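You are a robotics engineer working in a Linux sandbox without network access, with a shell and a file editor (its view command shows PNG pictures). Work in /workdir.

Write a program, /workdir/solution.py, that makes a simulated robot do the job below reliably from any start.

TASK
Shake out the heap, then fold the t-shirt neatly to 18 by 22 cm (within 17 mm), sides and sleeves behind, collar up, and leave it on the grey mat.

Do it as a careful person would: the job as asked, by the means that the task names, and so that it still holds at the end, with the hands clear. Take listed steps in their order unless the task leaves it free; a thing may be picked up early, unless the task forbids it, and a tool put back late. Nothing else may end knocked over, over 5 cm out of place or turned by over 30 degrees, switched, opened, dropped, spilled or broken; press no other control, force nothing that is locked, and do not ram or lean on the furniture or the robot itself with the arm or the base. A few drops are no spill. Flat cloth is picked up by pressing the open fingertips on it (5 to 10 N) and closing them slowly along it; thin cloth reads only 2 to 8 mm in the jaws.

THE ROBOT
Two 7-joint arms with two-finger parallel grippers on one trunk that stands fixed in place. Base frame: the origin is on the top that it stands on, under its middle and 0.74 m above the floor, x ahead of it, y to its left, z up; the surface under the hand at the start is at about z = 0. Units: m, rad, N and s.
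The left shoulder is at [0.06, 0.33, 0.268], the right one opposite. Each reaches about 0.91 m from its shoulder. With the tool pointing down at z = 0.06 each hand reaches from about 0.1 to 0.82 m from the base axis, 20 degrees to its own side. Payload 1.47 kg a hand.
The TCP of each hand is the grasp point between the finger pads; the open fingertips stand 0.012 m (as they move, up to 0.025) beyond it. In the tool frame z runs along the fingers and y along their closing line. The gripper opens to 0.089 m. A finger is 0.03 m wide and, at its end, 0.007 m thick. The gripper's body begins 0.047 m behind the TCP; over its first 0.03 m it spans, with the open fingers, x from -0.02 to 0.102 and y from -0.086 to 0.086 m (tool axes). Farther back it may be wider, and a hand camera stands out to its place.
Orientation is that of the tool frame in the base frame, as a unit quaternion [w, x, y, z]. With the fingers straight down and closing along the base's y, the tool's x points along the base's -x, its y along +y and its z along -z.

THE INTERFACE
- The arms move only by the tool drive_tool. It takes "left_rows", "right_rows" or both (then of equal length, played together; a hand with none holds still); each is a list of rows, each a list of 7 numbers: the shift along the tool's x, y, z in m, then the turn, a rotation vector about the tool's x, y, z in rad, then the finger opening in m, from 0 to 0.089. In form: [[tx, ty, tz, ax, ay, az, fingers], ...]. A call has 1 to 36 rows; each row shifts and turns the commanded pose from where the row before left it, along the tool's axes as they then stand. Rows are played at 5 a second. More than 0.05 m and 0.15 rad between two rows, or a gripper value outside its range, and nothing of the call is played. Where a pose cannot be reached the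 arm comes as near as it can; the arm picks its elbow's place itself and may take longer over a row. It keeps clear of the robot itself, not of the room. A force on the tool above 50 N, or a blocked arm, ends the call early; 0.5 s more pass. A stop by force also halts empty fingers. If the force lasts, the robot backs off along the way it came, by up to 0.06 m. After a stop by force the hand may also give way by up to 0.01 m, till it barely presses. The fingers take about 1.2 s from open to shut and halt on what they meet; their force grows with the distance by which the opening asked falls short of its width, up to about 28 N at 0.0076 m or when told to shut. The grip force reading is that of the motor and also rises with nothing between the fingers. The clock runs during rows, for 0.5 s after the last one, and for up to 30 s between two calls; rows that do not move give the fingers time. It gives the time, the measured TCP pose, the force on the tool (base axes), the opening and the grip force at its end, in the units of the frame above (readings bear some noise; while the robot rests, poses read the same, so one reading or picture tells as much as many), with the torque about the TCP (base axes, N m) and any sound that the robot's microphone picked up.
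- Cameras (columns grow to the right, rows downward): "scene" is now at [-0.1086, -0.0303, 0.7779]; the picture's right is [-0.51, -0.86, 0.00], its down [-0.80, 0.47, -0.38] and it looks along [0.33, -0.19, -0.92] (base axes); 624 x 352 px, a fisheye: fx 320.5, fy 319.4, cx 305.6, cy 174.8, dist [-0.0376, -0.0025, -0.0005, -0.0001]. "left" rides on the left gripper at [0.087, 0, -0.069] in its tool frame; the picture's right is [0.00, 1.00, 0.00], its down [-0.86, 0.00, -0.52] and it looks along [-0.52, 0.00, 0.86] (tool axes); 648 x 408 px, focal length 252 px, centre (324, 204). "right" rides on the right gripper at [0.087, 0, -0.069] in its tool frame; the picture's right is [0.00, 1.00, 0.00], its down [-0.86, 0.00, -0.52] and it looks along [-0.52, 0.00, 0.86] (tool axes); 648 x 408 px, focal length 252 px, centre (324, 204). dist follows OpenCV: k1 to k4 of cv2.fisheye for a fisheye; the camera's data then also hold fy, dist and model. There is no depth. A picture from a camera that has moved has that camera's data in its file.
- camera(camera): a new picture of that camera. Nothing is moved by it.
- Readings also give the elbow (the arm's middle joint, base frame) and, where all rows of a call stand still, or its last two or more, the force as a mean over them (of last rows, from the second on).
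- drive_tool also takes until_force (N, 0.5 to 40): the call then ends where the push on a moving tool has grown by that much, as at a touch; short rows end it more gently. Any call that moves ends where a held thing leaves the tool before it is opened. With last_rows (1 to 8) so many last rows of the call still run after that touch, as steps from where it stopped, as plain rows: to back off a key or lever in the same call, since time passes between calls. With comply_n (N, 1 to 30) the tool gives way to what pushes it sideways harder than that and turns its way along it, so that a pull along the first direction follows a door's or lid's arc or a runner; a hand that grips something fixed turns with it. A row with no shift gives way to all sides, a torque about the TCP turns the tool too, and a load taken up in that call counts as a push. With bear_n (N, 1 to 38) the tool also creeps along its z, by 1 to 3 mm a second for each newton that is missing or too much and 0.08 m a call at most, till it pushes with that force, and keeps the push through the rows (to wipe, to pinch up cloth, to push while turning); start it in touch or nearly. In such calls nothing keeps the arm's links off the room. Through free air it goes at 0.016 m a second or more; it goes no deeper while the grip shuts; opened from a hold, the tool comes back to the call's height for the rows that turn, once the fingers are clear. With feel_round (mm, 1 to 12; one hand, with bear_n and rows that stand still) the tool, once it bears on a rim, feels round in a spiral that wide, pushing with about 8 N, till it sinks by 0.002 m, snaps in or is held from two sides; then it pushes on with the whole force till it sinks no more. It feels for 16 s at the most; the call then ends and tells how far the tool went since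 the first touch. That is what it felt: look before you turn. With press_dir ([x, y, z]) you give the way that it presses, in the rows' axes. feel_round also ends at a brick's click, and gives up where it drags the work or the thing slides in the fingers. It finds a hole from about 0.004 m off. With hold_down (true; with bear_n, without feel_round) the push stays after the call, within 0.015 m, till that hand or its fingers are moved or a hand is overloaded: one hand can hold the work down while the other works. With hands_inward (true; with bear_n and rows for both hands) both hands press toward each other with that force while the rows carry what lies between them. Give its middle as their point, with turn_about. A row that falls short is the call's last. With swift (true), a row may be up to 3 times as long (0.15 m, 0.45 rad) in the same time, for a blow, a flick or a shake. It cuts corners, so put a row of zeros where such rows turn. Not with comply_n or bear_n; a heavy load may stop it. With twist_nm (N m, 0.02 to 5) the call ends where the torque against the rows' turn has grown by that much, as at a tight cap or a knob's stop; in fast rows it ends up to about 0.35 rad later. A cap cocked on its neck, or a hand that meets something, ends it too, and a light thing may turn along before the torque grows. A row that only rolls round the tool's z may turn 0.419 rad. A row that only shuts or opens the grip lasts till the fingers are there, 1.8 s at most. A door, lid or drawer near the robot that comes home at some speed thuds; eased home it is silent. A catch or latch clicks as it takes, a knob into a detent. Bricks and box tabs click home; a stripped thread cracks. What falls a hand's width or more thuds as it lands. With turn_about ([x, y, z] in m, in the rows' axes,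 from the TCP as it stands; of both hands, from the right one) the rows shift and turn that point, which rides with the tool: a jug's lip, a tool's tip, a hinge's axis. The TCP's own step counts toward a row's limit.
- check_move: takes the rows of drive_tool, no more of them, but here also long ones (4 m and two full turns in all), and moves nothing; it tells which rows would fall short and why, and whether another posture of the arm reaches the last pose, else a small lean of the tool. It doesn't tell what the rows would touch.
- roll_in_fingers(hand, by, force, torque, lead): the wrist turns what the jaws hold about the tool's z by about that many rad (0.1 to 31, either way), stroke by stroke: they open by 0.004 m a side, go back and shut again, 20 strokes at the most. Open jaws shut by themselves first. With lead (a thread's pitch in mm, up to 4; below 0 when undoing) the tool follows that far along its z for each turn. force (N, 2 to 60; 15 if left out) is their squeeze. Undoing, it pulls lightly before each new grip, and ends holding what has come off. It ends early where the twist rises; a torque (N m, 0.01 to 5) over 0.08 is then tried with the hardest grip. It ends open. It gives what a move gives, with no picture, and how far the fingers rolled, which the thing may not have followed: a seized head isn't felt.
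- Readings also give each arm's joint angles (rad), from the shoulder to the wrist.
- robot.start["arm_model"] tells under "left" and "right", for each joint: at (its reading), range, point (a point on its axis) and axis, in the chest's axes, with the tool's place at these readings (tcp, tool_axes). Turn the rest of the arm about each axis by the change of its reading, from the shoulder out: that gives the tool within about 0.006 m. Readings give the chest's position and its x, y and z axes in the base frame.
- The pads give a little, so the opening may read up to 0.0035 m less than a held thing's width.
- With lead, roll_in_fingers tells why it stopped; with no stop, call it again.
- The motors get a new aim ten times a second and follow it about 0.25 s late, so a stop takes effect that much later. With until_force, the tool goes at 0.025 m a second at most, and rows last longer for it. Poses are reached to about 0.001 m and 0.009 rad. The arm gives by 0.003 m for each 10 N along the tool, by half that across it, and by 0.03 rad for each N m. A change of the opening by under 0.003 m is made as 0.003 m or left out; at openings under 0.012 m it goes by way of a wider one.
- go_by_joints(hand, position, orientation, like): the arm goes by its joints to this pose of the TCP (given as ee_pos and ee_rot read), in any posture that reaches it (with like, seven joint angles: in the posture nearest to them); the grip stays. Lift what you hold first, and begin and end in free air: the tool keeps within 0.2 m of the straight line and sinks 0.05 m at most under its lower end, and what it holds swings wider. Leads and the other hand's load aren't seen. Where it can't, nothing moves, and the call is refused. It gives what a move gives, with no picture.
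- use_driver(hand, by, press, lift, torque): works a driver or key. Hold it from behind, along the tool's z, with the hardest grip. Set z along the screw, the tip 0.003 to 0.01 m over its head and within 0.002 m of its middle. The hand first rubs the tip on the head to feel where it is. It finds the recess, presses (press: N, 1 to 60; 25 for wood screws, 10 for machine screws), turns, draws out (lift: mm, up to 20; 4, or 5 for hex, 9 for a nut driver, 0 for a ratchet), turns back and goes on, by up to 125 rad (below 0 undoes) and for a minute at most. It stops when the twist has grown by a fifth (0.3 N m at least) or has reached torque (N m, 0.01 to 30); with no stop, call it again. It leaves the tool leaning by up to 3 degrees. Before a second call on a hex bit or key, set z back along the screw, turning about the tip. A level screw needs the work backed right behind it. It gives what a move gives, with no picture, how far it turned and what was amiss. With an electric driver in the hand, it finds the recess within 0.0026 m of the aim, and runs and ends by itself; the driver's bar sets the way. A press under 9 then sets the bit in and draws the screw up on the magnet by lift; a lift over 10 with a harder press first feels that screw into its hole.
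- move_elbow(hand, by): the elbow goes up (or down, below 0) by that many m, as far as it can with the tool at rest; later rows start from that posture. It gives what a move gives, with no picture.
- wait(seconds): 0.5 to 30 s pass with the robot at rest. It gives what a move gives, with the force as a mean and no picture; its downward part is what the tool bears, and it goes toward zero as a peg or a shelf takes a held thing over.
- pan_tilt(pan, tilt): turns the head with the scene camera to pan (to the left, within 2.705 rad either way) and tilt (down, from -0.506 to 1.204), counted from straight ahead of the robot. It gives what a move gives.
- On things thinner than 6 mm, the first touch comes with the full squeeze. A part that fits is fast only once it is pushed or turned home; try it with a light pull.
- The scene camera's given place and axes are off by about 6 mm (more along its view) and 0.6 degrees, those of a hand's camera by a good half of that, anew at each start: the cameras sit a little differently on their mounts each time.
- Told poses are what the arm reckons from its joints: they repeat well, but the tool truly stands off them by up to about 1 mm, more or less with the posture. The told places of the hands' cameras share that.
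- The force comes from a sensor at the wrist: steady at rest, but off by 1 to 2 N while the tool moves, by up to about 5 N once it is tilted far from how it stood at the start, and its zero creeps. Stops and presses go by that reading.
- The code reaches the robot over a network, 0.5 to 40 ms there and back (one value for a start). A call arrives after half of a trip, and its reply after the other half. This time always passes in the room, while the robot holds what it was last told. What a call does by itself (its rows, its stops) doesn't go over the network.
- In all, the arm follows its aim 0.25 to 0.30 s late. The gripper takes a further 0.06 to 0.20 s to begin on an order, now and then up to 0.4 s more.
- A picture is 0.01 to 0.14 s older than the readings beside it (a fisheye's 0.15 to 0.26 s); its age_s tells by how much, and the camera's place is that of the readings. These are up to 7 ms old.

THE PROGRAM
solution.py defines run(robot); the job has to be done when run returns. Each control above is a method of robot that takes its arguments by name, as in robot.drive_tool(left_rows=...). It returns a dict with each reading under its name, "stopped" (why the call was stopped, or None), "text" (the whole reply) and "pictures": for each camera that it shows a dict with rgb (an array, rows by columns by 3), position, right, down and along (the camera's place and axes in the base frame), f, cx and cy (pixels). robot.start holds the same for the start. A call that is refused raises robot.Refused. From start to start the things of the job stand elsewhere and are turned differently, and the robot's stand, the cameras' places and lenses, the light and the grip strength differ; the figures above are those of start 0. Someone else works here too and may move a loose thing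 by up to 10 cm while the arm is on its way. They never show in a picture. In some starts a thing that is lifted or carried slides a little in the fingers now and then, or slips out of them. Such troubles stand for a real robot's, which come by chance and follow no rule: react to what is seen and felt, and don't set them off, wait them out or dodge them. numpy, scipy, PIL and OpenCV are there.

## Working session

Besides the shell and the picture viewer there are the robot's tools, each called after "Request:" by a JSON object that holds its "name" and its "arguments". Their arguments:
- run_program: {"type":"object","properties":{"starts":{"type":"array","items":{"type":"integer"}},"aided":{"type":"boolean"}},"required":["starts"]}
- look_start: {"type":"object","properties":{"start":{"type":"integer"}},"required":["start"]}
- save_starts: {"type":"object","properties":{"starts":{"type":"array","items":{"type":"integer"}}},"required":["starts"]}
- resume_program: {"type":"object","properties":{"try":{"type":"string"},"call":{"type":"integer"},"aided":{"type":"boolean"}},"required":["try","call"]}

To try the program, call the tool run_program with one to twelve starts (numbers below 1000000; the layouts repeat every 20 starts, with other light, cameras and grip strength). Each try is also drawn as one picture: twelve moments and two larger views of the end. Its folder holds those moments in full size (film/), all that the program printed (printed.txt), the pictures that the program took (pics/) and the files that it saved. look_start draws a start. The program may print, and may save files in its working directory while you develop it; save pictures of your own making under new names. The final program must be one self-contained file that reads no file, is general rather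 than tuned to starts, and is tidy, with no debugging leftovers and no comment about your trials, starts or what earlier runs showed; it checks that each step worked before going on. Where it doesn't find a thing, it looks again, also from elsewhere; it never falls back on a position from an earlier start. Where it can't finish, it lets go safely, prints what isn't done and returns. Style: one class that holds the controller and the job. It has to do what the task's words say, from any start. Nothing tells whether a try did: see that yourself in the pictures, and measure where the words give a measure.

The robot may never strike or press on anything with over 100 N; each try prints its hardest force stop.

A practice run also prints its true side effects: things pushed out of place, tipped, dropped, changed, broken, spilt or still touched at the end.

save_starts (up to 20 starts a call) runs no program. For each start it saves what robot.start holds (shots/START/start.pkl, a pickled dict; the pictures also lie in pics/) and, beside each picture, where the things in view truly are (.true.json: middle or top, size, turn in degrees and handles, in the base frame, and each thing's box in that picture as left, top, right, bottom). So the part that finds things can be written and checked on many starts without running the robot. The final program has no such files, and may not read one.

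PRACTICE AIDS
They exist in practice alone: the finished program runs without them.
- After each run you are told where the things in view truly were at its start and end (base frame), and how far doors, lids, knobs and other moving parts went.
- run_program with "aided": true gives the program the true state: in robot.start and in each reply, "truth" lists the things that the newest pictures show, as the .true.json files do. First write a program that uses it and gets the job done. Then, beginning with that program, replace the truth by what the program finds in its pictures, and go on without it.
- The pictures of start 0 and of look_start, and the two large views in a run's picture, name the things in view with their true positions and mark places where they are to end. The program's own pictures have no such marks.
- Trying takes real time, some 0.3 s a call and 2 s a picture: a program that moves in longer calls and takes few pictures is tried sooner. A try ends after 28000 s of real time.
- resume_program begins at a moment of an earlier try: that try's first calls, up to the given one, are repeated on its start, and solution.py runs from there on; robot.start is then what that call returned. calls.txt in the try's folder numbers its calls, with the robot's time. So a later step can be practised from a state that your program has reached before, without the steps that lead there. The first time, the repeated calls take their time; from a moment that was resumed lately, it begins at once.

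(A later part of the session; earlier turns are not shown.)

View /workdir/runs/013_start27/film.png

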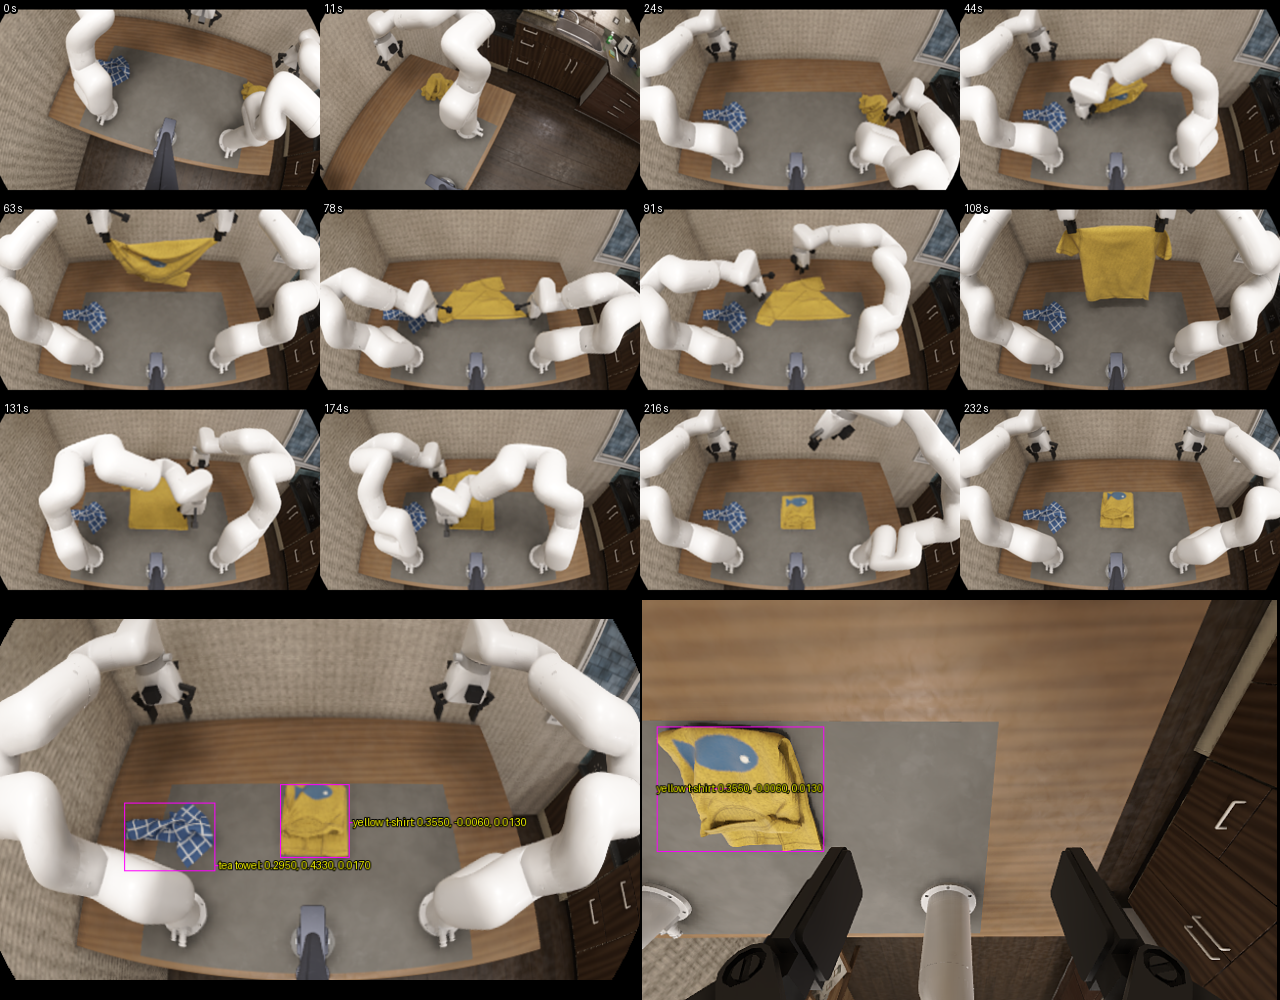

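```bash
cd /workdir && cut -c1-260 runs/013_start27/log.txt | grep -v elbow; cat dev/feas.py dev/off.py dev/mock.py dev/lk.py dev/fl.py dev/sn.py
```

```text
t0.0 r0 p0 V {'sx': 0.14, 's_in': 0.012, 's_yaw': 0, 'side_yaw': 1.57, 'inset': 0.008, 'cuff': 'tip', 'side_lean': 0, 'alone': 0, 'top_in': 0.01, 'top_lean': 0, 'top_hands': 2, 'top_yaw': 0, 'slide_at': (0, 0.17), 'slide_by': (0, 0.08), 'slide_n': 4, 'span': 0
t16.8 r32 p4 map namespace(frame=array([0.18, 0.  , 0.  ]), low=array([-0.45 , -0.242]), high=array([0.398, 0.296])) namespace(frame=array([0.18, 0.  , 0.  ]), low=array([-0.68, -0.26]), high=array([0.63 , 0.578])) namespace(frame=array([0.18, 0.  , 0.  ]), lo
t20.2 r40 p5 look [ 0.33  -0.456] 0.0293 0 True TRUTH {'centre': [0.333, -0.462, 0.032], 'corners': [[0.265, -0.547, 0.002], [0.446, -0.418, 0.004], [0.407, -0.377, 0.004], [0.206, -0.479, 0.009]], 'top_z': 0.112, 'own_corners': [[0.347, -0.384, 0.001], [0.337
t20.2 r40 p5 whole [ 0.224 -0.118  5.01 ] 0.0125 False
t20.2 r41 p5 yoke [ 0.224 -0.118  5.01 ] 0.0074
t20.2 r41 p5 tip {'right': array([ 0.222, -0.483,  0.028, -0.25 ,  0.   ,  0.   ])} [ 0.294  0.149 -0.921] 0.0265
t25.4 r49 p6 hover right [-0.004 -0.002] 0.0149 0.0478 [0.019]
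t29.8 r90 p6 held [('r', 0.0032, array([ 0.218, -0.486,  0.028]), [-0.2, 0.6, 7.1])]
t38.4 r181 p6 held [('r', 0.0032, array([ 0.446, -0.051,  0.57 ]), [0.2, 0.1, -0.5])]
t44.4 r237 p6 held [('r', 0.0032, array([0.295, 0.151, 0.032]), [0.6, -0.5, 1.0])]
t49.5 r268 p7 look [0.475 0.001] 0.0561 179 True TRUTH {'centre': [0.446, -0.018, 0.013], 'corners': [[0.508, -0.191, 0.008], [0.656, -0.138, 0.012], [0.312, 0.178, 0.006], [0.283, 0.161, 0.018]], 'top_z': 0.051, 'own_corners': [[0.656, -0.145, 0.003], [0.492,
t49.5 r269 p7 whole [0.443 0.255 4.993] 0.0111 False
t49.5 r269 p7 yoke [0.735 0.185 3.928] 0.0054
t49.5 r269 p7 ends {'left': array([ 0.298,  0.173,  0.028, -0.708,  0.   , -0.   ]), 'right': array([ 0.653, -0.131,  0.028,  2.433,  0.   , -0.   ])} [ 0.285 -0.035  0.038] 0.0342 -1
t54.3 r276 p8 hover left [-0.004 -0.008] 0.0133 0.1174 [0.007]
t54.3 r276 p9 hover right [-0.008 -0.006] 0.0076 0.0825 [0.005]
t60.0 r327 p9 held [('l', 0.0029, array([0.295, 0.164, 0.029]), [-0.3, 1.3, 5.8]), ('r', 0.0036, array([ 0.647, -0.137,  0.027]), [0.5, 0.6, 5.4])]
t65.4 r389 p9 held [('l', 0.0024, array([0.441, 0.205, 0.431]), [0.0, 0.1, -0.1]), ('r', 0.0036, array([ 0.459, -0.262,  0.431]), [-0.1, 0.6, -0.3])]
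t65.4 r389 p9 stretch 0.4675 0.2517
t66.2 r399 p9 stretch 0.4975 0.7438
t67.0 r409 p9 stretch 0.5075 0.9474
t67.9 r419 p9 stretch 0.5175 1.2878
t68.7 r426 p9 stretch 0.5275 1.5489
t73.1 r474 p9 held [('l', 0.0024, array([0.441, 0.229, 0.43 ]), [0.2, -0.7, -0.1]), ('r', 0.0036, array([ 0.461, -0.286,  0.43 ]), [0.4, 1.0, -0.2])]
t73.1 r476 p10 snap hang
t78.3 r534 p10 held [('l', 0.0024, array([0.275, 0.222, 0.033]), [0.2, -0.4, 0.3]), ('r', 0.0036, array([ 0.295, -0.292,  0.032]), [0.7, 0.5, 1.0])]
t84.3 r565 p11 look [ 0.414 -0.035] 0.1029 0 True TRUTH {'centre': [0.379, -0.031, 0.005], 'corners': [[0.296, -0.302, 0.018], [0.579, -0.151, 0.002], [0.471, 0.141, 0.002], [0.261, 0.224, 0.005]], 'top_z': 0.022, 'own_corners': [[0.302, -0.306, 0.01], [0.464,
t84.3 r565 p11 whole [ 0.175 -0.188  0.762] 0.0093 False
t84.3 r565 p11 yoke [ 0.161 -0.169  0.715] 0.0027
t84.3 r569 p11 shoulders [(array([ 0.593,  0.008, -3.115]), np.float64(0.02004150017928196), 1), (array([ 0.282, -0.115,  1.061]), np.float64(-0.0034665749782106037), -1)]
t91.3 r579 p12 hover right [-0.004  0.   ] 0.0065 0.0335 [0.014]
t91.3 r580 p13 hover left [-0.004 -0.008] 0.0022 0.0959 [0.004]
t96.5 r654 p13 held [('r', 0.004, array([ 0.542, -0.02 ,  0.027]), [0.3, 0.3, 5.7]), ('l', 0.0032, array([0.357, 0.182, 0.027]), [-1.3, -0.5, 7.7])]
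t102.3 r773 p13 held [('r', 0.0036, array([ 0.384, -0.137,  0.516]), [-0.3, 0.0, -0.6]), ('l', 0.0029, array([0.377, 0.143, 0.516]), [0.0, 0.2, -0.1])]
t102.3 r773 p13 stretch 0.2800 -0.0960
t103.1 r789 p13 stretch 0.3100 2.8516
t107.5 r856 p13 held [('l', 0.0032, array([0.376, 0.151, 0.515]), [0.2, -1.0, -0.1]), ('r', 0.0036, array([ 0.383, -0.147,  0.517]), [0.0, 1.0, -0.1])]
t107.5 r858 p14 snap hang
t115.6 r963 p14 held [('l', 0.0032, array([0.588, 0.158, 0.03 ]), [-0.1, -1.2, 1.0]), ('r', 0.0036, array([ 0.596, -0.142,  0.032]), [-0.4, 1.5, 0.6])]
t124.2 r995 p16 look [0.435 0.003] 0.1438 0 True TRUTH {'centre': [0.448, -0.004, 0.004], 'corners': [[0.548, -0.241, 0.002], [0.589, 0.191, 0.003], [0.229, 0.144, 0.012], [0.218, -0.167, 0.012]], 'top_z': 0.02, 'own_corners': [[0.218, -0.167, 0.012], [0.229, 
t124.2 r995 p16 whole [ 0.224 -0.002 -0.   ] 0.0055 False
t124.2 r995 p16 margins [0.042 0.04  0.124 0.003 0.008 0.024 0.024]
t124.2 r995 p16 side 1 0.0900 [0.231 0.313] [0.154 0.03 ]
t124.2 r995 p16 carry {'right': array([[ 0.537, -0.233,  0.028, -0.001,  0.   , -0.   ],       [ 0.537,  0.034,  0.038, -0.001,  0.   , -0.   ]]), 'left': array([[ 0.254, -0.156,  0.028, -3.143,  0.   , -0.   ],       [ 0.254, -0.043,  0.038, -3.143,  0.   , -
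t130.8 r1005 p17 hover right [-0.002 -0.002] 0.0033 0.0152 [0.006]
t130.8 r1006 p18 hover left [-0.002 -0.006] 0.0044 0.0581 [0.002]
t143.8 r1135 p18 held [('r', 0.0019, array([ 0.537, -0.233,  0.027]), [-0.2, 1.8, 5.9]), ('l', 0.0024, array([ 0.253, -0.162,  0.027]), [0.5, 1.7, 6.0])]
t143.8 r1138 p20 snap pinched
t147.7 r1171 p20 held [('r', 0.0019, array([0.532, 0.031, 0.033]), [-0.4, 0.1, 0.2]), ('l', 0.0024, array([ 0.252, -0.048,  0.035]), [0.0, 0.1, 0.8])]
t147.7 r1173 p22 snap carried
t154.6 r1197 p23 look [0.432 0.069] 0.1087 0 True TRUTH {'centre': [0.445, 0.02, 0.006], 'corners': [[0.221, -0.103, 0.012], [0.61, -0.087, 0.023], [0.55, 0.235, 0.008], [0.224, 0.138, 0.012]], 'top_z': 0.044, 'own_corners': [[0.219, -0.035, 0.017], [0.224, 0.
t154.6 r1197 p23 edge 1 [0.092 0.091 0.091 0.091 0.092 0.09  0.09  0.089 0.087 0.089 0.088 0.082]
t154.6 r1197 p23 refit [ 0.223 -0.014  0.012]
t154.6 r1197 p23 side -1 0.0900 [-0.241  0.319] [-0.149  0.03 ]
t154.6 r1198 p23 carry {'left': array([[ 0.539,  0.231,  0.028,  0.011,  0.   ,  0.   ],       [ 0.542, -0.056,  0.038,  0.011,  0.   ,  0.   ]]), 'right': array([[0.251, 0.136, 0.028, 3.152, 0.   , 0.   ],       [0.252, 0.033, 0.038, 3.152, 0.   , 0.   ]])} -
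t161.0 r1207 p24 hover left [-0.004 -0.006] 0.0098 0.0533 [0.009]
t161.0 r1208 p25 hover right [-0.002 -0.002] 0.0087 0.0317 [0.007]
t174.4 r1334 p25 held [('l', 0.0029, array([0.536, 0.225, 0.027]), [-0.2, 0.3, 6.7]), ('r', 0.0056, array([0.25 , 0.135, 0.027]), [-0.1, -1.2, 5.9])]
t174.4 r1337 p27 snap pinched
t178.3 r1390 p27 held [('l', 0.0029, array([ 0.536, -0.063,  0.035]), [-0.6, 0.2, 1.6]), ('r', 0.0029, array([0.25 , 0.029, 0.035]), [0.6, 0.3, 1.7])]
t178.3 r1393 p29 snap carried
t188.9 r1425 p30 look [ 0.43  -0.009] 0.0716 0 True TRUTH {'centre': [0.443, -0.009, 0.008], 'corners': [[0.217, -0.097, 0.012], [0.612, -0.077, 0.017], [0.637, 0.064, 0.005], [0.221, 0.079, 0.007]], 'top_z': 0.041, 'own_corners': [[0.216, -0.028, 0.018], [0.2
t188.9 r1425 p30 edge -1 [-0.093 -0.092 -0.092 -0.092 -0.091 -0.091 -0.091 -0.092 -0.09  -0.09  -0.089 -0.085]
t188.9 r1425 p30 edge 1 [0.084 0.085 0.085 0.085 0.084 0.084 0.084 0.085 0.083 0.085 0.084 0.078]
t188.9 r1425 p30 half 0.0625 0.3900 -0.0020 0.0480
t188.9 r1425 p30 half -0.0695 0.4080 -0.0020 0.0300
t188.9 r1425 p30 carry {'right': array([[ 0.613, -0.072,  0.028, -1.559,  0.   ,  0.   ],       [ 0.271, -0.076,  0.043, -1.559,  0.   ,  0.   ]]), 'left': array([[0.63 , 0.061, 0.028, 1.582, 0.   , 0.   ],       [0.252, 0.056, 0.043, 1.582, 0.   , 0.   ]])} 0
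t193.5 r1430 p31 hover right [0.    0.002] 0.0297 0.0396 [0.016]
t193.5 r1431 p32 hover left [ 0.    -0.008] 0.0097 0.0714 [0.008]
t203.3 r1556 p32 held [('r', 0.0056, array([ 0.614, -0.07 ,  0.03 ]), [-0.7, -0.1, 5.9]), ('l', 0.006, array([0.631, 0.051, 0.029]), [-0.8, 0.0, 6.0])]
t203.3 r1560 p34 snap pinched
t208.7 r1619 p34 held [('r', 0.0029, array([ 0.271, -0.075,  0.04 ]), [-0.3, 0.3, 2.2]), ('l', 0.0029, array([0.251, 0.048, 0.04 ]), [0.7, 0.5, 3.8])]
t208.7 r1623 p36 snap carried
t216.7 r1678 p37 look [ 0.326 -0.001] 0.0367 822 True TRUTH {'centre': [0.333, -0.009, 0.014], 'corners': [[0.224, -0.098, 0.011], [0.423, -0.095, 0.018], [0.424, 0.077, 0.008], [0.23, 0.082, 0.005]], 'top_z': 0.043, 'own_corners': [[0.224, -0.029, 0.018], [0.
t216.7 r1678 p37 final ((0.32600003480911255, -0.0010000020265579224), (0.18199998140335083, 0.20799997448921204), 90.0) 0.0367
t216.7 r1679 p38 snap final
t216.7 r1679 p38 slide right [[ 0.393 -0.012  0.028  0.012  0.     0.   ] [ 0.473 -0.011  0.028  0.012  0.     0.   ]] 0.0396
t221.4 r1698 p38 pressed [ 0.393 -0.011  0.037] [-0.3, 0.1, -0.2]
t223.6 r1725 p38 slid [ 0.473 -0.012  0.023] [-0.3, 0.2, -0.7]
t223.6 r1727 p39 snap slid
t228.2 r1744 p40 look [ 0.344 -0.004] 0.0347 0 True TRUTH {'centre': [0.355, -0.006, 0.013], 'corners': [[0.442, -0.096, 0.009], [0.45, 0.077, 0.012], [0.237, 0.086, 0.006], [0.228, -0.091, 0.013]], 'top_z': 0.05, 'own_corners': [[0.231, -0.022, 0.019], [0.243
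t228.2 r1744 p40 final ((0.34423407912254333, -0.003935664892196655), (0.17999786138534546, 0.23091432452201843), 88.66777801513672) 0.0347
t232.0 r1749 p40 end
exec(open('dev/off.py').read())
def terms(f,frames):
    T={}
    T['flat']=f.ground(place(frames,OUTLINE[::8])).min(-1)+0.01
    along=.39
    lay=np.concatenate([place(frames,[[0,along]])[...,0,:],frames[...,2:]+np.pi],-1)
    prof=lay_profile(along)
    paths=[[[s*.13,along-d,z,0,0,0] for d,z in prof] for s in(1,-1)]
    paths2=[[[s*.13,along-d,z,np.pi/2,0,0] for d,z in prof] for s in(1,-1)]
    T['lay']=np.maximum(f.grip_margin(frames,paths),f.grip_margin(frames,paths2))
    for side in(1,-1):
        two=[];one=[]
        for yaw in(0,np.pi/2):
            V['side_yaw']=yaw
            p=side_fold(side,.09,(side*.235,.32),(side*.15,.04))
            two.append(f.grip_margin(frames,p));one.append([f.grip_margin(frames,[q]) for q in p])
        T['two%d'%side]=np.max(two,0);T['one%d'%side]=np.max(one,0).min(0)
    T['last2']=f.grip_margin(frames,[arc((s*.066,.418),(s*.066,.02),np.pi*(s<0),.17,.015,0,5) for s in(1,-1)])
    T['last1']=f.grip_margin(frames,[arc((0,.418),(0,.02),0,.17,.015,0,5)])
    T['mat']=inside(f.mat,place(frames,PACKAGE)).min(-1)
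    return T
if __name__=='__main__':
  for lay in map(int,sys.argv[1:]):
    f=setup(lay)
    fr=f.random.uniform([0.05,-.55,-np.pi],[.85,.65,np.pi],(300000,3))
    fr=fr[f.ground(place(fr,OUTLINE[::8])).min(-1)>-.02];fr=fr[place(fr,OUTLINE[::8])[...,0].min(-1)>.03][:25000]
    T=terms(f,fr)
    sd=lambda k:np.minimum(T[k+'1'],T[k+'-1'])
    anyside=np.minimum(np.maximum(T['one1'],T['two1']),np.maximum(T['one-1'],T['two-1']))
    base=np.minimum(T['flat'],T['lay'])
    O={'lay':base,'2/2':np.min([base,sd('two'),T['last2']],0),'2/2/mat':np.min([base,sd('two'),T['last2'],T['mat']],0),'2/1':np.min([base,sd('two'),T['last1']],0),'1/2':np.min([base,anyside,T['last2']],0),
       '1/1':np.min([base,anyside,T['last1']],0),'1/1/mat':np.min([base,anyside,T['last1'],T['mat']],0),'2/-':np.min([base,sd('two')],0)}
    b=np.round(np.degrees(fr[:,2])/20).astype(int)%18
    print('layout',lay,len(fr),' '*1,' '.join('%4d'%(k*20 if k<=9 else k*20-360) for k in list(range(10,18))+list(range(10))))
    for k,s in O.items():
        print('%-15s'%k,' '.join('%4d'%(1000*s[b==j].max()) if (b==j).any() and s[b==j].max()>-.03 else '   .' for j in list(range(10,18))+list(range(10))),fr[s.argmax()])
import sys,glob,json,time,pickle,os;sys.path.insert(0,'dev')
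from geo import load
from build import DEF
V=dict(DEF)
exec(''.join(open(f).read() for f in sorted(glob.glob('src/[a-d]_*.py'))))
np.set_printoptions(precision=3,suppress=True,linewidth=170)
MATS={1:(.195,.02,-90),3:(.145,-.13,-90),11:(.195,.12,-90),4:(-.011,-.088,45),14:(.06,-.088,45),0:(.06,-.018,45),2:(.131,-.018,45),9:(.131,.053,45),5:(.202,.053,45)}
class Fake: start={}
def setup(s):
    f=ShirtFolder(Fake);f.note=lambda *a:print('   ',*a);x,y,a=MATS[s];fr=np.array([x,y,np.radians(a)+np.pi/2])
    B=lambda lo,hi:SimpleNamespace(frame=fr,low=np.array(lo),high=np.array(hi))
    f.mat=B([-.43,-.27],[.43,.27]);f.table=B([-.66,-.29],[.66,.56]);f.room=B([-.66,-.79],[1.16,.56])
    if a<0: f.clutter=(abs(GRID[...,0]-(x+.1))<.11)&(GRID[...,1]>y+.28)&(GRID[...,1]<y+.55);f.from_clutter=distance_from(f.clutter)
    return f
# kinematic mock with a scripted flat shirt: finds exceptions and over-long rows
exec(open('dev/off.py').read())
class Robot:
    class Refused(Exception):pass
    def __init__(s):
        s.p={h:REST[h][:3].copy() for h in HANDS};s.r={h:orientation(h,REST[h]) for h in HANDS};s.o={h:.089 for h in HANDS};s.t=0;s.start=s.reply()
    def reply(s):
        d=dict(stopped=None,time=s.t)
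        for h in HANDS:
            d[h+'_ee_pos']=s.p[h].tolist();d[h+'_ee_rot']=np.roll(s.r[h].as_quat(),1).tolist();d[h+'_opening']=max(s.o[h],.003)
            d[h+'_ft_force']=[0,0,0];d[h+'_elbow']=[*SHOULDER[h],.5]
        return d
    def drive_tool(s,left_rows=None,right_rows=None,swift=False,**k):
        if left_rows and right_rows: assert len(left_rows)==len(right_rows)
        for h,rows in zip(HANDS,(left_rows,right_rows)):
            if not rows:continue
            assert 1<=len(rows)<=36,len(rows);n=len(rows)
            for r in rows:
                r=np.array(r);assert norm(r[:3])<=.05*(3 if swift else 1) and norm(r[3:6])<=.15*(3 if swift else 1),r
                s.p[h]=s.p[h]+s.r[h].apply(r[:3]);s.r[h]=s.r[h]*Rotation.from_rotvec(r[3:6]);s.o[h]=r[6]
        s.t+=n*.2+.5;return s.reply()
    def go_by_joints(s,hand,position,orientation,like):
        s.p[hand]=np.array(position);s.r[hand]=Rotation.from_quat(np.roll(orientation,-1));return s.reply()
    def pan_tilt(s,**k):return s.reply()
def poly_view(P):
    m=cv2.fillPoly(np.zeros(GRID.shape[:2],np.uint8),[np.int32((P-GRID_CORNER)/CELL+.5)[:,::-1]],1)
    z=np.zeros(m.shape,np.float32);return SimpleNamespace(yellow=np.float32(m),red=z,light=z,seen=z==0)
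def make(layout):
    f=setup(layout);f.robot=Robot();f.reading=f.robot.start;f.snap=lambda *a:None
    f.note=lambda *a:print('  t%.1f'%f.reading['time'],*[str(x).replace('\n','') for x in a])
    f.view=lambda *a:poly_view(f.poly);f.note_clutter=lambda *a:None
    return f
if __name__=='__main__':
    f=make(1);fr=np.array([.16,0.,0.1]);P=OUTLINE.copy();f.poly=place(fr,P);f.expected=np.array([.4,0])
    fs=f.fold_side
    def fold_side(frame,side,line):
        fs(frame,side,line);P[:,0]=side*np.minimum(side*P[:,0],line);f.poly=place(fr,P)
    f.fold_side=fold_side
    t=time.time();print(f.next_step(),time.time()-t)
    f.poly=place(fr+[.05,-.1,.4],OUTLINE);s=f.look()
    for up in(0,1):
        t=time.time();print(f.hang_by_shoulders(fr+[.05,-.1,.4],up),time.time()-t)
    t=time.time();f.hang_by_ends(s);print(time.time()-t)
    t=time.time();f.hang_by_tip(s);print(time.time()-t)
    f.let_go()
# one row per run: every look, seen from above, centred on the shirt
exec(open('dev/off.py').read())
import re
def crop(p,c,half=.33,res=.003,z=.005):
    n=int(2*half/res);g=np.stack(np.mgrid[0:n,0:n],-1)*-res+c+half
    return cv2.remap(p['rgb'],project(p,np.dstack([g,g[...,0]*0+z])),None,1)[...,::-1].copy()
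if __name__=='__main__':
  res=float(sys.argv[1]);rows=[]
  for r in sys.argv[2:]:
    L=open(r+'/log.txt').read().split('\n');ims=[]
    for i,l in enumerate(L):
        m=re.match(r't(\S+) r\d+ p(\d+) look \[(.*?)\] (\S+) (\d+)',l)
        if not m:continue
        F=sorted(f for f in glob.glob(r+'/pics/*.png') if '/000_' not in f);p=load(F[int(m[2])-1])
        c=np.array(m[3].split(),float);im=crop(p,c,.31,res)
        act=''
        for l2 in L[i+1:]:
            w=l2.split()
            if len(w)<4:continue
            if w[3]=='look':break
            if w[3]=='yoke':act+='y%.1f '%(float(w[-1])*1e3)
            if w[3] in('tip','ends','shoulders','setback','side','half'):act+=w[3][:4]+' '
            if w[3] in('tip','ends','carry'):
                for q in re.findall(r"'(?:left|right)': array\(\[\[?(.*?)\]",l2):
                    q=np.array(q.split(','),float);cv2.circle(im,tuple(np.int32((c+.31-q[:2])/res)[::-1].tolist()),4,(0,0,255),1)
        cv2.putText(im,'%s t%d'%(r.split('start')[1],float(m[1])),(3,14),0,.5,(0,255,0),1);cv2.putText(im,act,(3,im.shape[0]-5),0,.45,(255,255,255),1);ims.append(im)
    rows.append(ims)
  n=max(map(len,rows));cv2.imwrite('pics/s.png',np.vstack([np.hstack(r+[r[0]*0]*(n-len(r))) for r in rows]))
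# chosen looks, large, with the fitted pattern:  fl.py res cols run:t ...
exec(open('dev/lk.py').read().split("if __name__")[0])
res=float(sys.argv[1]);cols=int(sys.argv[2]);half=float(sys.argv[3]);ims=[]
for a in sys.argv[4:]:
    r,ts=a.split(':');r='runs/'+r.replace('_','_start')
    for t in ts.split(','):
      for l in open(r+'/log.txt'):
        m=re.match(r't(\S+) r\d+ p(\d+) look \[(.*?)\] (\S+) (\d+)',l)
        if m and int(float(m[1]))==int(t):
            F=sorted(f for f in glob.glob(r+'/pics/*.png') if '/000_' not in f);p=load(F[int(m[2])-1])
            c=np.array(m[3].split(),float);im=crop(p,c,half,res);s=find_shirt(from_above(p,WIDE));fr,e=fit_pattern(s,YOKE|BODY)
            if s.area>.1:
              for q in np.int32((c+half-place(fr,OUTLINE))/res+.5):cv2.circle(im,(int(q[1]),int(q[0])),1,(255,0,0),-1)
            cv2.putText(im,'%s t%s w%.1f'%(r.split('start')[1],t,e*1e3),(3,14),0,.5,(0,255,0),1);ims.append(im)
while len(ims)%cols:ims.append(ims[0]*0)
cv2.imwrite('pics/s.png',np.vstack([np.hstack(ims[j:j+cols]) for j in range(0,len(ims),cols)]))
# snaps:  sn.py cols width run:name[:tmin-tmax] ...
import sys,glob,re,cv2,numpy as np
cols,w=int(sys.argv[1]),int(sys.argv[2]);ims=[]
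for a in sys.argv[3:]:
    a=a.split(':');r='runs/'+a[0].replace('_','_start');lo,hi=map(float,a[2].split('-')) if len(a)>2 else (0,1e9)
    F=sorted(f for f in glob.glob(r+'/pics/*.png') if '/000_' not in f);last=0
    for l in open(r+'/log.txt'):
        m=re.match(r't(\S+) r\d+ p(\d+) (\S+) ?(\S*)',l)
        if not m:continue
        n=int(m[2])
        if (m[3]=='snap' and m[4] in a[1].split(',') or m[3] in a[1].split(',')) and lo<=float(m[1])<=hi:
            for f in F[last if m[3]=='snap' else n-1:n]:
                im=cv2.imread(f)
                if 'scene' in f: im=im[:220,140:490]
                im=cv2.resize(im,(w,int(w*.63)),interpolation=cv2.INTER_AREA if w<im.shape[1] else cv2.INTER_CUBIC)
                cv2.putText(im,'%s t%d %s %s'%(a[0],float(m[1]),m[4],f[-9:-4]),(3,14),0,.5,(0,255,0),1);ims.append(im)
        last=n
while len(ims)%cols:ims.append(ims[0]*0)
cv2.imwrite('pics/s.png',np.vstack([np.hstack(ims[j:j+cols]) for j in range(0,len(ims),cols)]));print(len(ims))
```

```bash
cd /workdir && python3 dev/lk.py .0036 runs/013_start{1,7,8,11,12,19,31,39} && python3 -c "
import cv2;print(cv2.imread('pics/s.png').shape)"
```

```text
(1376, 1548, 3)
```

View /workdir/pics/s.png

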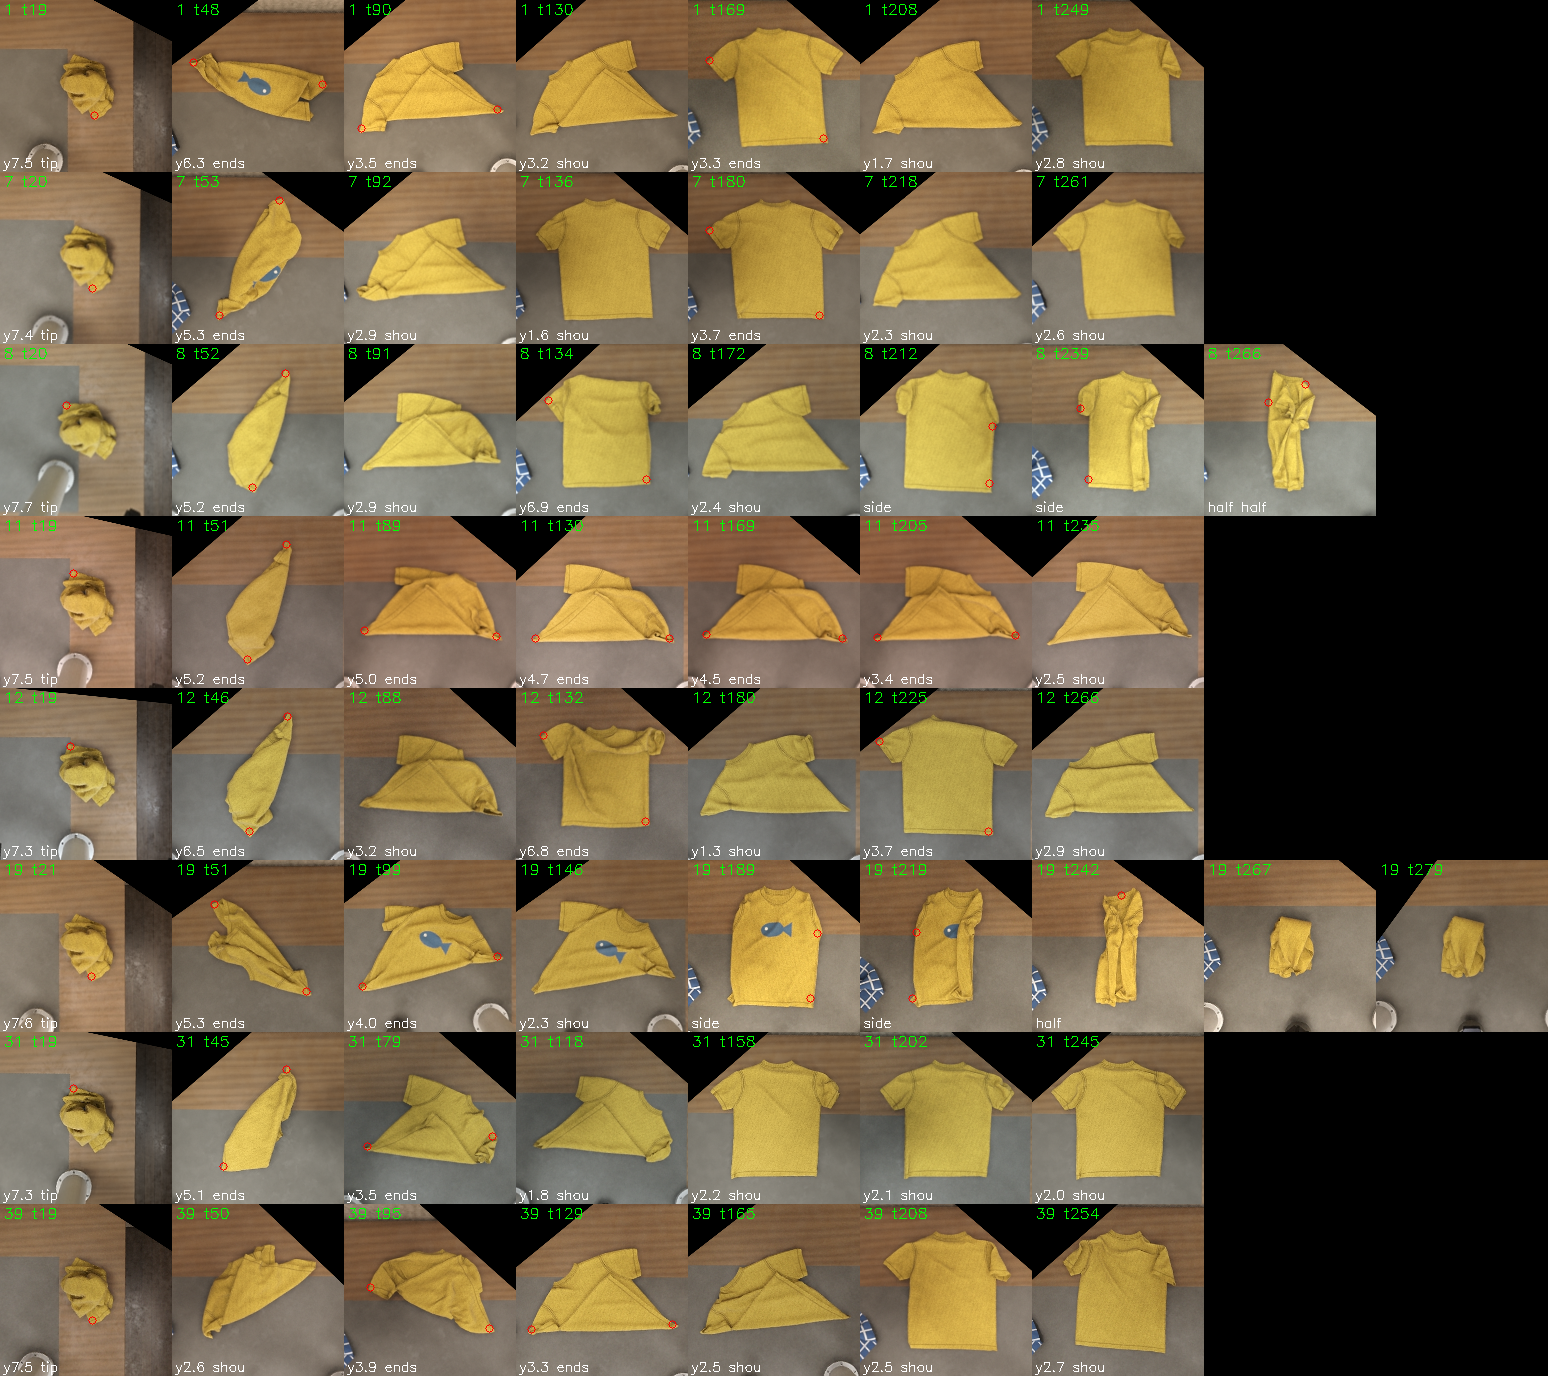

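```bash
cd /workdir && ls runs/013_start6; head -c 900 runs/013_start6/calls.txt; echo; grep -n "elbow\|setback\|ends" runs/013_start6/log.txt | cut -c1-200 | head -40; cat runs/013_start6/printed.txt | head -20; cat dev/kin.py dev/armdata.py
```

```text
calls.txt
film
film.png
log.txt
pics
printed.txt
solution.py
1 3.6 s go_by_joints
2 6.9 s go_by_joints
3 8.9 s pan_tilt
4 9.0 s camera
5 11.6 s pan_tilt
6 11.6 s camera
7 13.5 s pan_tilt
8 13.6 s camera
9 15.5 s drive_tool
10 17.1 s drive_tool
11 17.1 s camera
12 18.7 s drive_tool
13 21.1 s drive_tool
14 21.1 s camera
15 25.0 s drive_tool
16 25.1 s camera
17 26.4 s drive_tool
18 39.2 s drive_tool
19 42.1 s drive_tool
20 43.2 s move_elbow
21 44.6 s drive_tool
22 47.3 s drive_tool
23 49.5 s drive_tool
24 55.5 s drive_tool
25 57.1 s drive_tool
26 58.1 s drive_tool
27 59.2 s move_elbow
28 61.6 s drive_tool
29 63.6 s drive_tool
30 63.6 s camera
31 67.3 s drive_tool
32 69.9 s drive_tool
33 70.9 s move_elbow
34 70.9 s camera
35 71.0 s camera
36 73.1 s drive_tool
37 78.1 s drive_tool
38 80.5 s drive_tool
39 83.2 s drive_tool
40 85.4 s drive_tool
41 86.2 s drive_tool
42 87.0 s drive_tool
43 87.8 s drive_tool
44 89.2 s drive_tool
45 91.4 s drive_tool
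46 91.
9:t43.2 r202 p6 elbow right -0.0850 [-0.0941, -0.291, 0.5199] [ 0.268 -0.465  0.4    0.356  0.     0.   ]
12:t59.2 r331 p6 elbow right 0.1145 [-0.046, -0.4081, 0.535] [ 0.167 -0.088  0.12   1.155  0.     0.   ]
16:t63.6 r339 p7 ends {'right': array([ 0.174, -0.089,  0.028,  0.323,  0.   ,  0.   ]), 'left': array([0.588, 0.049, 0.028, 0.323, 0.   , 0.   ])} [ 0.259 -0.11   0.286] 0.0290 -1
17:t70.9 r348 p7 elbow right 0.0877 [-0.052, -0.402, 0.5341] [ 0.174 -0.089  0.12   0.323  0.     0.   ]
29:t100.0 r678 p10 elbow left -0.0913 [-0.0789, 0.4161, 0.5171] [0.189 0.128 0.12  1.857 0.    0.   ]
30:t101.2 r680 p10 elbow right -0.1349 [-0.0529, -0.379, 0.5392] [ 0.329 -0.347  0.12   1.857  0.     0.   ]
43:t142.6 r988 p14 elbow right 0.0764 [-0.0481, -0.4387, 0.523] [ 0.179 -0.186  0.426  1.623  0.     0.   ]
49:t166.8 r1077 p16 elbow left -0.0798 [0.1861, 0.2311, 0.519] [ 0.576  0.186  0.12  -1.508  0.     0.   ]
61:t201.4 r1360 p22 ends {'right': array([ 0.576, -0.202,  0.028, -0.853,  0.   ,  0.   ]), 'left': array([ 0.259,  0.162,  0.028, -0.853,  0.   ,  0.   ])} [ 0.242 -0.129  0.419] 0.0307 -1
65:t221.3 r1531 p24 elbow left 0.0761 [-0.008, 0.4239, 0.5421] [ 0.294  0.159  0.43  -1.152 -0.    -0.   ]
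73:t238.2 r1693 p25 elbow right -0.0861 [-0.0301, -0.3849, 0.5463] [ 0.346 -0.363  0.12  -1.152  0.     0.   ]
77:t243.2 r1703 p26 ends {'left': array([ 0.136,  0.099,  0.028, -1.148,  0.   , -0.   ]), 'right': array([ 0.341, -0.356,  0.028, -1.148,  0.   , -0.   ])} [ 0.26  -0.074  0.455] 0.0057 -1
81:t264.7 r1855 p28 elbow left 0.0975 [-0.0283, 0.4418, 0.529] [ 0.298  0.223  0.43  -1.116  0.     0.   ]
84:t269.7 r1898 p28 elbow left 0.0738 [-0.0669, 0.398, 0.5279] [ 0.292  0.236  0.43  -1.116  0.     0.   ]
88:t278.7 r1998 p29 setback stopped in row 1 (left hand): the arm was blocked (forearm on something outside); the commanded pose is now the measured one
89:t284.4 r2035 p29 elbow left 0.0713 [0.007, 0.4089, 0.55] [ 0.323  0.196  0.13  -1.101  0.     0.   ]
93:t291.8 r2048 p30 ends {'left': array([ 0.34 ,  0.197,  0.028, -1.115,  0.   , -0.   ]), 'right': array([ 0.564, -0.259,  0.028, -1.115,  0.   , -0.   ])} [ 0.242 -0.127  0.436] 0.0310 -1
Starting over: stopped in row 1 (left hand): the arm was blocked (forearm on something outside); the commanded pose is now the measured one
t303.0 r2126 p32 LIMIT t303.0 r2126 p32 end
import numpy as np
from scipy.spatial.transform import Rotation as Rot
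class Arm:
    def __init__(s,m,chest):
        s.at=np.array(m['at']);s.rng=np.array(m['range']);s.pt=np.array(m['point'])+chest;s.ax=np.array(m['axis'])
        s.ax/=np.linalg.norm(s.ax,axis=1)[:,None];s.tcp=np.array(m['tcp'])+chest;s.R=np.array(m['tool_axes']).T
    def fk(s,q):
        R=np.eye(3);t=np.zeros(3);P=[];A=[]
        Rs=Rot.from_rotvec(s.ax*(q-s.at)[:,None]).as_matrix()
        for i in range(7):
            P.append(R@s.pt[i]+t);A.append(R@s.ax[i])
            t=t+R@(s.pt[i]-Rs[i]@s.pt[i]);R=R@Rs[i]
        return R@s.tcp+t,R@s.R,np.array(P),np.array(A)
    def ik(s,p,R,q0,pref=None,it=60):
        q=np.array(q0,float)
        for k in range(it):
            a,Ra,P,A=s.fk(q)
            e=np.r_[p-a,.3*Rot.from_matrix(R@Ra.T).as_rotvec()]
            if np.linalg.norm(e)<1e-3 and (pref is None or k>it//2):break
            J=np.vstack([np.cross(A,a-P).T,.3*A.T]);Ji=J.T@np.linalg.inv(J@J.T+1e-3*np.eye(6))
            d=Ji@e
            if pref is not None and k<it//2:
                g=np.zeros(7);g[2]=-.5*q[2];d+=(np.eye(7)-np.linalg.pinv(J)@J)@g
            d*=min(1,.4/(np.abs(d).max()+1e-9));q=np.clip(q+d,s.rng[:,0]+.03,s.rng[:,1]-.03)
        return q,np.linalg.norm(e)
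ARM={'left': {'at': [0.52709, 0.17977, 0.19792, 1.69611, -0.0377, 1.26938, -2.40925], 'range': [[-3.05433, 3.05433], [-2.02458, 2.05949], [-3.05433, 3.05433], [-0.05236, 3.15905], [-3.05433, 3.05433], [-1.65806, 3.10669], [-3.05433, 3.05433]], 'point': [[0.06, 0.33, 0.0], [0.06, 0.33, 0.0], [0.1053, 0.3037, 0.2883], [0.1439, 0.2693, 0.2791], [0.4059, 0.0372, 0.2514], [0.4059, 0.0372, 0.2514], [0.4625, -0.0136, 0.1544]], 'axis': [[0.0, 0.0, -1.0], [0.503, 0.8643, 0.0], [-0.1545, 0.0899, -0.9839], [0.6604, 0.7501, -0.0351], [-0.7098, 0.6388, 0.2969], [0.6692, 0.7431, 0.0009], [-0.0006, -0.0007, 1.0]], 'slides': [False, False, False, False, False, False, False], 'tcp': [0.4626, -0.0135, 0.0046], 'tool_axes': [[-1.0, 0.0008, -0.0006], [0.0008, 1.0, 0.0007], [0.0006, 0.0007, -1.0]]}, 'right': {'at': [-1.25908, -0.41364, 0.77196, 2.21133, 0.29932, 1.24896, 2.5117], 'range': [[-3.05433, 3.05433], [-2.02458, 2.05949], [-3.05433, 3.05433], [-0.05236, 3.15905], [-3.05433, 3.05433], [-1.65806, 3.10669], [-3.05433, 3.05433]], 'point': [[0.06, -0.33, 0.0], [0.06, -0.33, 0.0], [0.0239, -0.2179, 0.2683], [0.0693, -0.2395, 0.2834], [0.3645, -0.4257, 0.2453], [0.3645, -0.4257, 0.2453], [0.426, -0.4705, 0.1483]], 'axis': [[0.0, 0.0, 1.0], [0.9518, 0.3067, 0.0], [-0.1233, 0.3826, 0.9157], [0.4861, 0.8277, -0.2804], [0.7673, -0.5578, -0.3163], [0.5878, 0.809, -0.0006], [-0.0003, -0.0005, -1.0]], 'slides': [False, False, False, False, False, False, False], 'tcp': [0.4259, -0.4705, -0.0015], 'tool_axes': [[-1.0, -0.0015, 0.0003], [-0.0015, 1.0, -0.0005], [-0.0003, -0.0005, -1.0]]}}
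```

```bash
cd /workdir && sed -n 76,92p runs/013_start6/log.txt | cut -c1-230; grep -n "map" runs/013_start6/log.txt | cut -c1-420; tail -32 runs/013_start6/calls.txt | head -24 | tr '\n' ';'; ls runs/013_start6/film
```

```text
t243.2 r1702 p26 yoke [ 0.067 -0.056  6.023] 0.0039
t243.2 r1703 p26 ends {'left': array([ 0.136,  0.099,  0.028, -1.148,  0.   , -0.   ]), 'right': array([ 0.341, -0.356,  0.028, -1.148,  0.   , -0.   ])} [ 0.26  -0.074  0.455] 0.0057 -1
t248.5 r1710 p27 hover left [-0.008 -0.002] 0.0085 0.0745 [0.002]
t248.5 r1711 p28 hover right [0. 0.] 0.0213 0.0213 [0.014]
t259.9 r1806 p28 held [('l', 0.0036, array([0.129, 0.096, 0.027]), [-0.6, 0.1, 5.2]), ('r', 0.0036, array([ 0.343, -0.356,  0.027]), [0.7, -0.3, 5.0])]
t264.7 r1855 p28 elbow left 0.0975 [-0.0283, 0.4418, 0.529] [ 0.298  0.223  0.43  -1.116  0.     0.   ]
t267.0 r1875 p28 held [('l', 0.0036, array([0.298, 0.223, 0.431]), [0.5, -0.7, -0.4]), ('r', 0.0036, array([ 0.518, -0.226,  0.431]), [-0.3, 0.0, -0.1])]
t267.0 r1875 p28 stretch 0.4995 0.4902
t269.7 r1898 p28 elbow left 0.0738 [-0.0669, 0.398, 0.5279] [ 0.292  0.236  0.43  -1.116  0.     0.   ]
t269.7 r1898 p28 stretch 0.5295 1.5843
t273.4 r1944 p28 held [('l', 0.0036, array([0.294, 0.231, 0.43 ]), [0.8, -1.0, -0.6]), ('r', 0.0036, array([ 0.521, -0.234,  0.43 ]), [-0.7, 0.0, -0.2])]
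t273.4 r1947 p29 snap hang
t278.7 r1998 p29 setback stopped in row 1 (left hand): the arm was blocked (forearm on something outside); the commanded pose is now the measured one
t284.4 r2035 p29 elbow left 0.0713 [0.007, 0.4089, 0.55] [ 0.323  0.196  0.13  -1.101  0.     0.   ]
t291.8 r2047 p30 look [ 0.451 -0.031] 0.0483 0 True TRUTH {'centre': [0.446, -0.037, 0.013], 'corners': [[0.553, -0.269, 0.012], [0.577, -0.249, 0.012], [0.34, 0.21, 0.013], [0.329, 0.207, 0.017]], 'top_z': 0.032, 'own_corners': [
t291.8 r2047 p30 whole [0.757 0.143 3.269] 0.0115 False
t291.8 r2047 p30 yoke [0.757 0.144 3.27 ] 0.0042
2:t17.1 r30 p4 map namespace(frame=array([0.18, 0.  , 0.  ]), low=array([-0.35, -0.25]), high=array([0.512, 0.296])) namespace(frame=array([0.18, 0.  , 0.  ]), low=array([-0.578, -0.27 ]), high=array([0.754, 0.582])) namespace(frame=array([0.18, 0.  , 0.  ]), low=array([-0.578, -0.77 ]), high=array([1.254, 0.582])) [ 0.344 -0.625]
118 243.2 s camera;119 246.3 s drive_tool;120 248.5 s drive_tool;121 248.5 s camera;122 248.6 s camera;123 249.9 s drive_tool;124 259.9 s drive_tool;125 262.1 s drive_tool;126 263.7 s drive_tool;127 264.7 s move_elbow;128 267.0 s drive_tool;129 268.5 s drive_tool;130 269.7 s move_elbow;131 271.1 s drive_tool;132 273.4 s drive_tool;133 273.5 s camera;134 276.3 s drive_tool;135 278.7 s drive_tool;136 280.9 s drive_tool;137 282.4 s drive_tool;138 283.4 s drive_tool;139 284.4 s move_elbow;140 286.8 s drive_tool;141 288.2 s go_by_joints;00_0s.png
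01_12s.png
02_39s.png
03_62s.png
04_80s.png
05_91s.png
06_129s.png
07_148s.png
08_184s.png
09_217s.png
10_260s.png
11_303s.png
```

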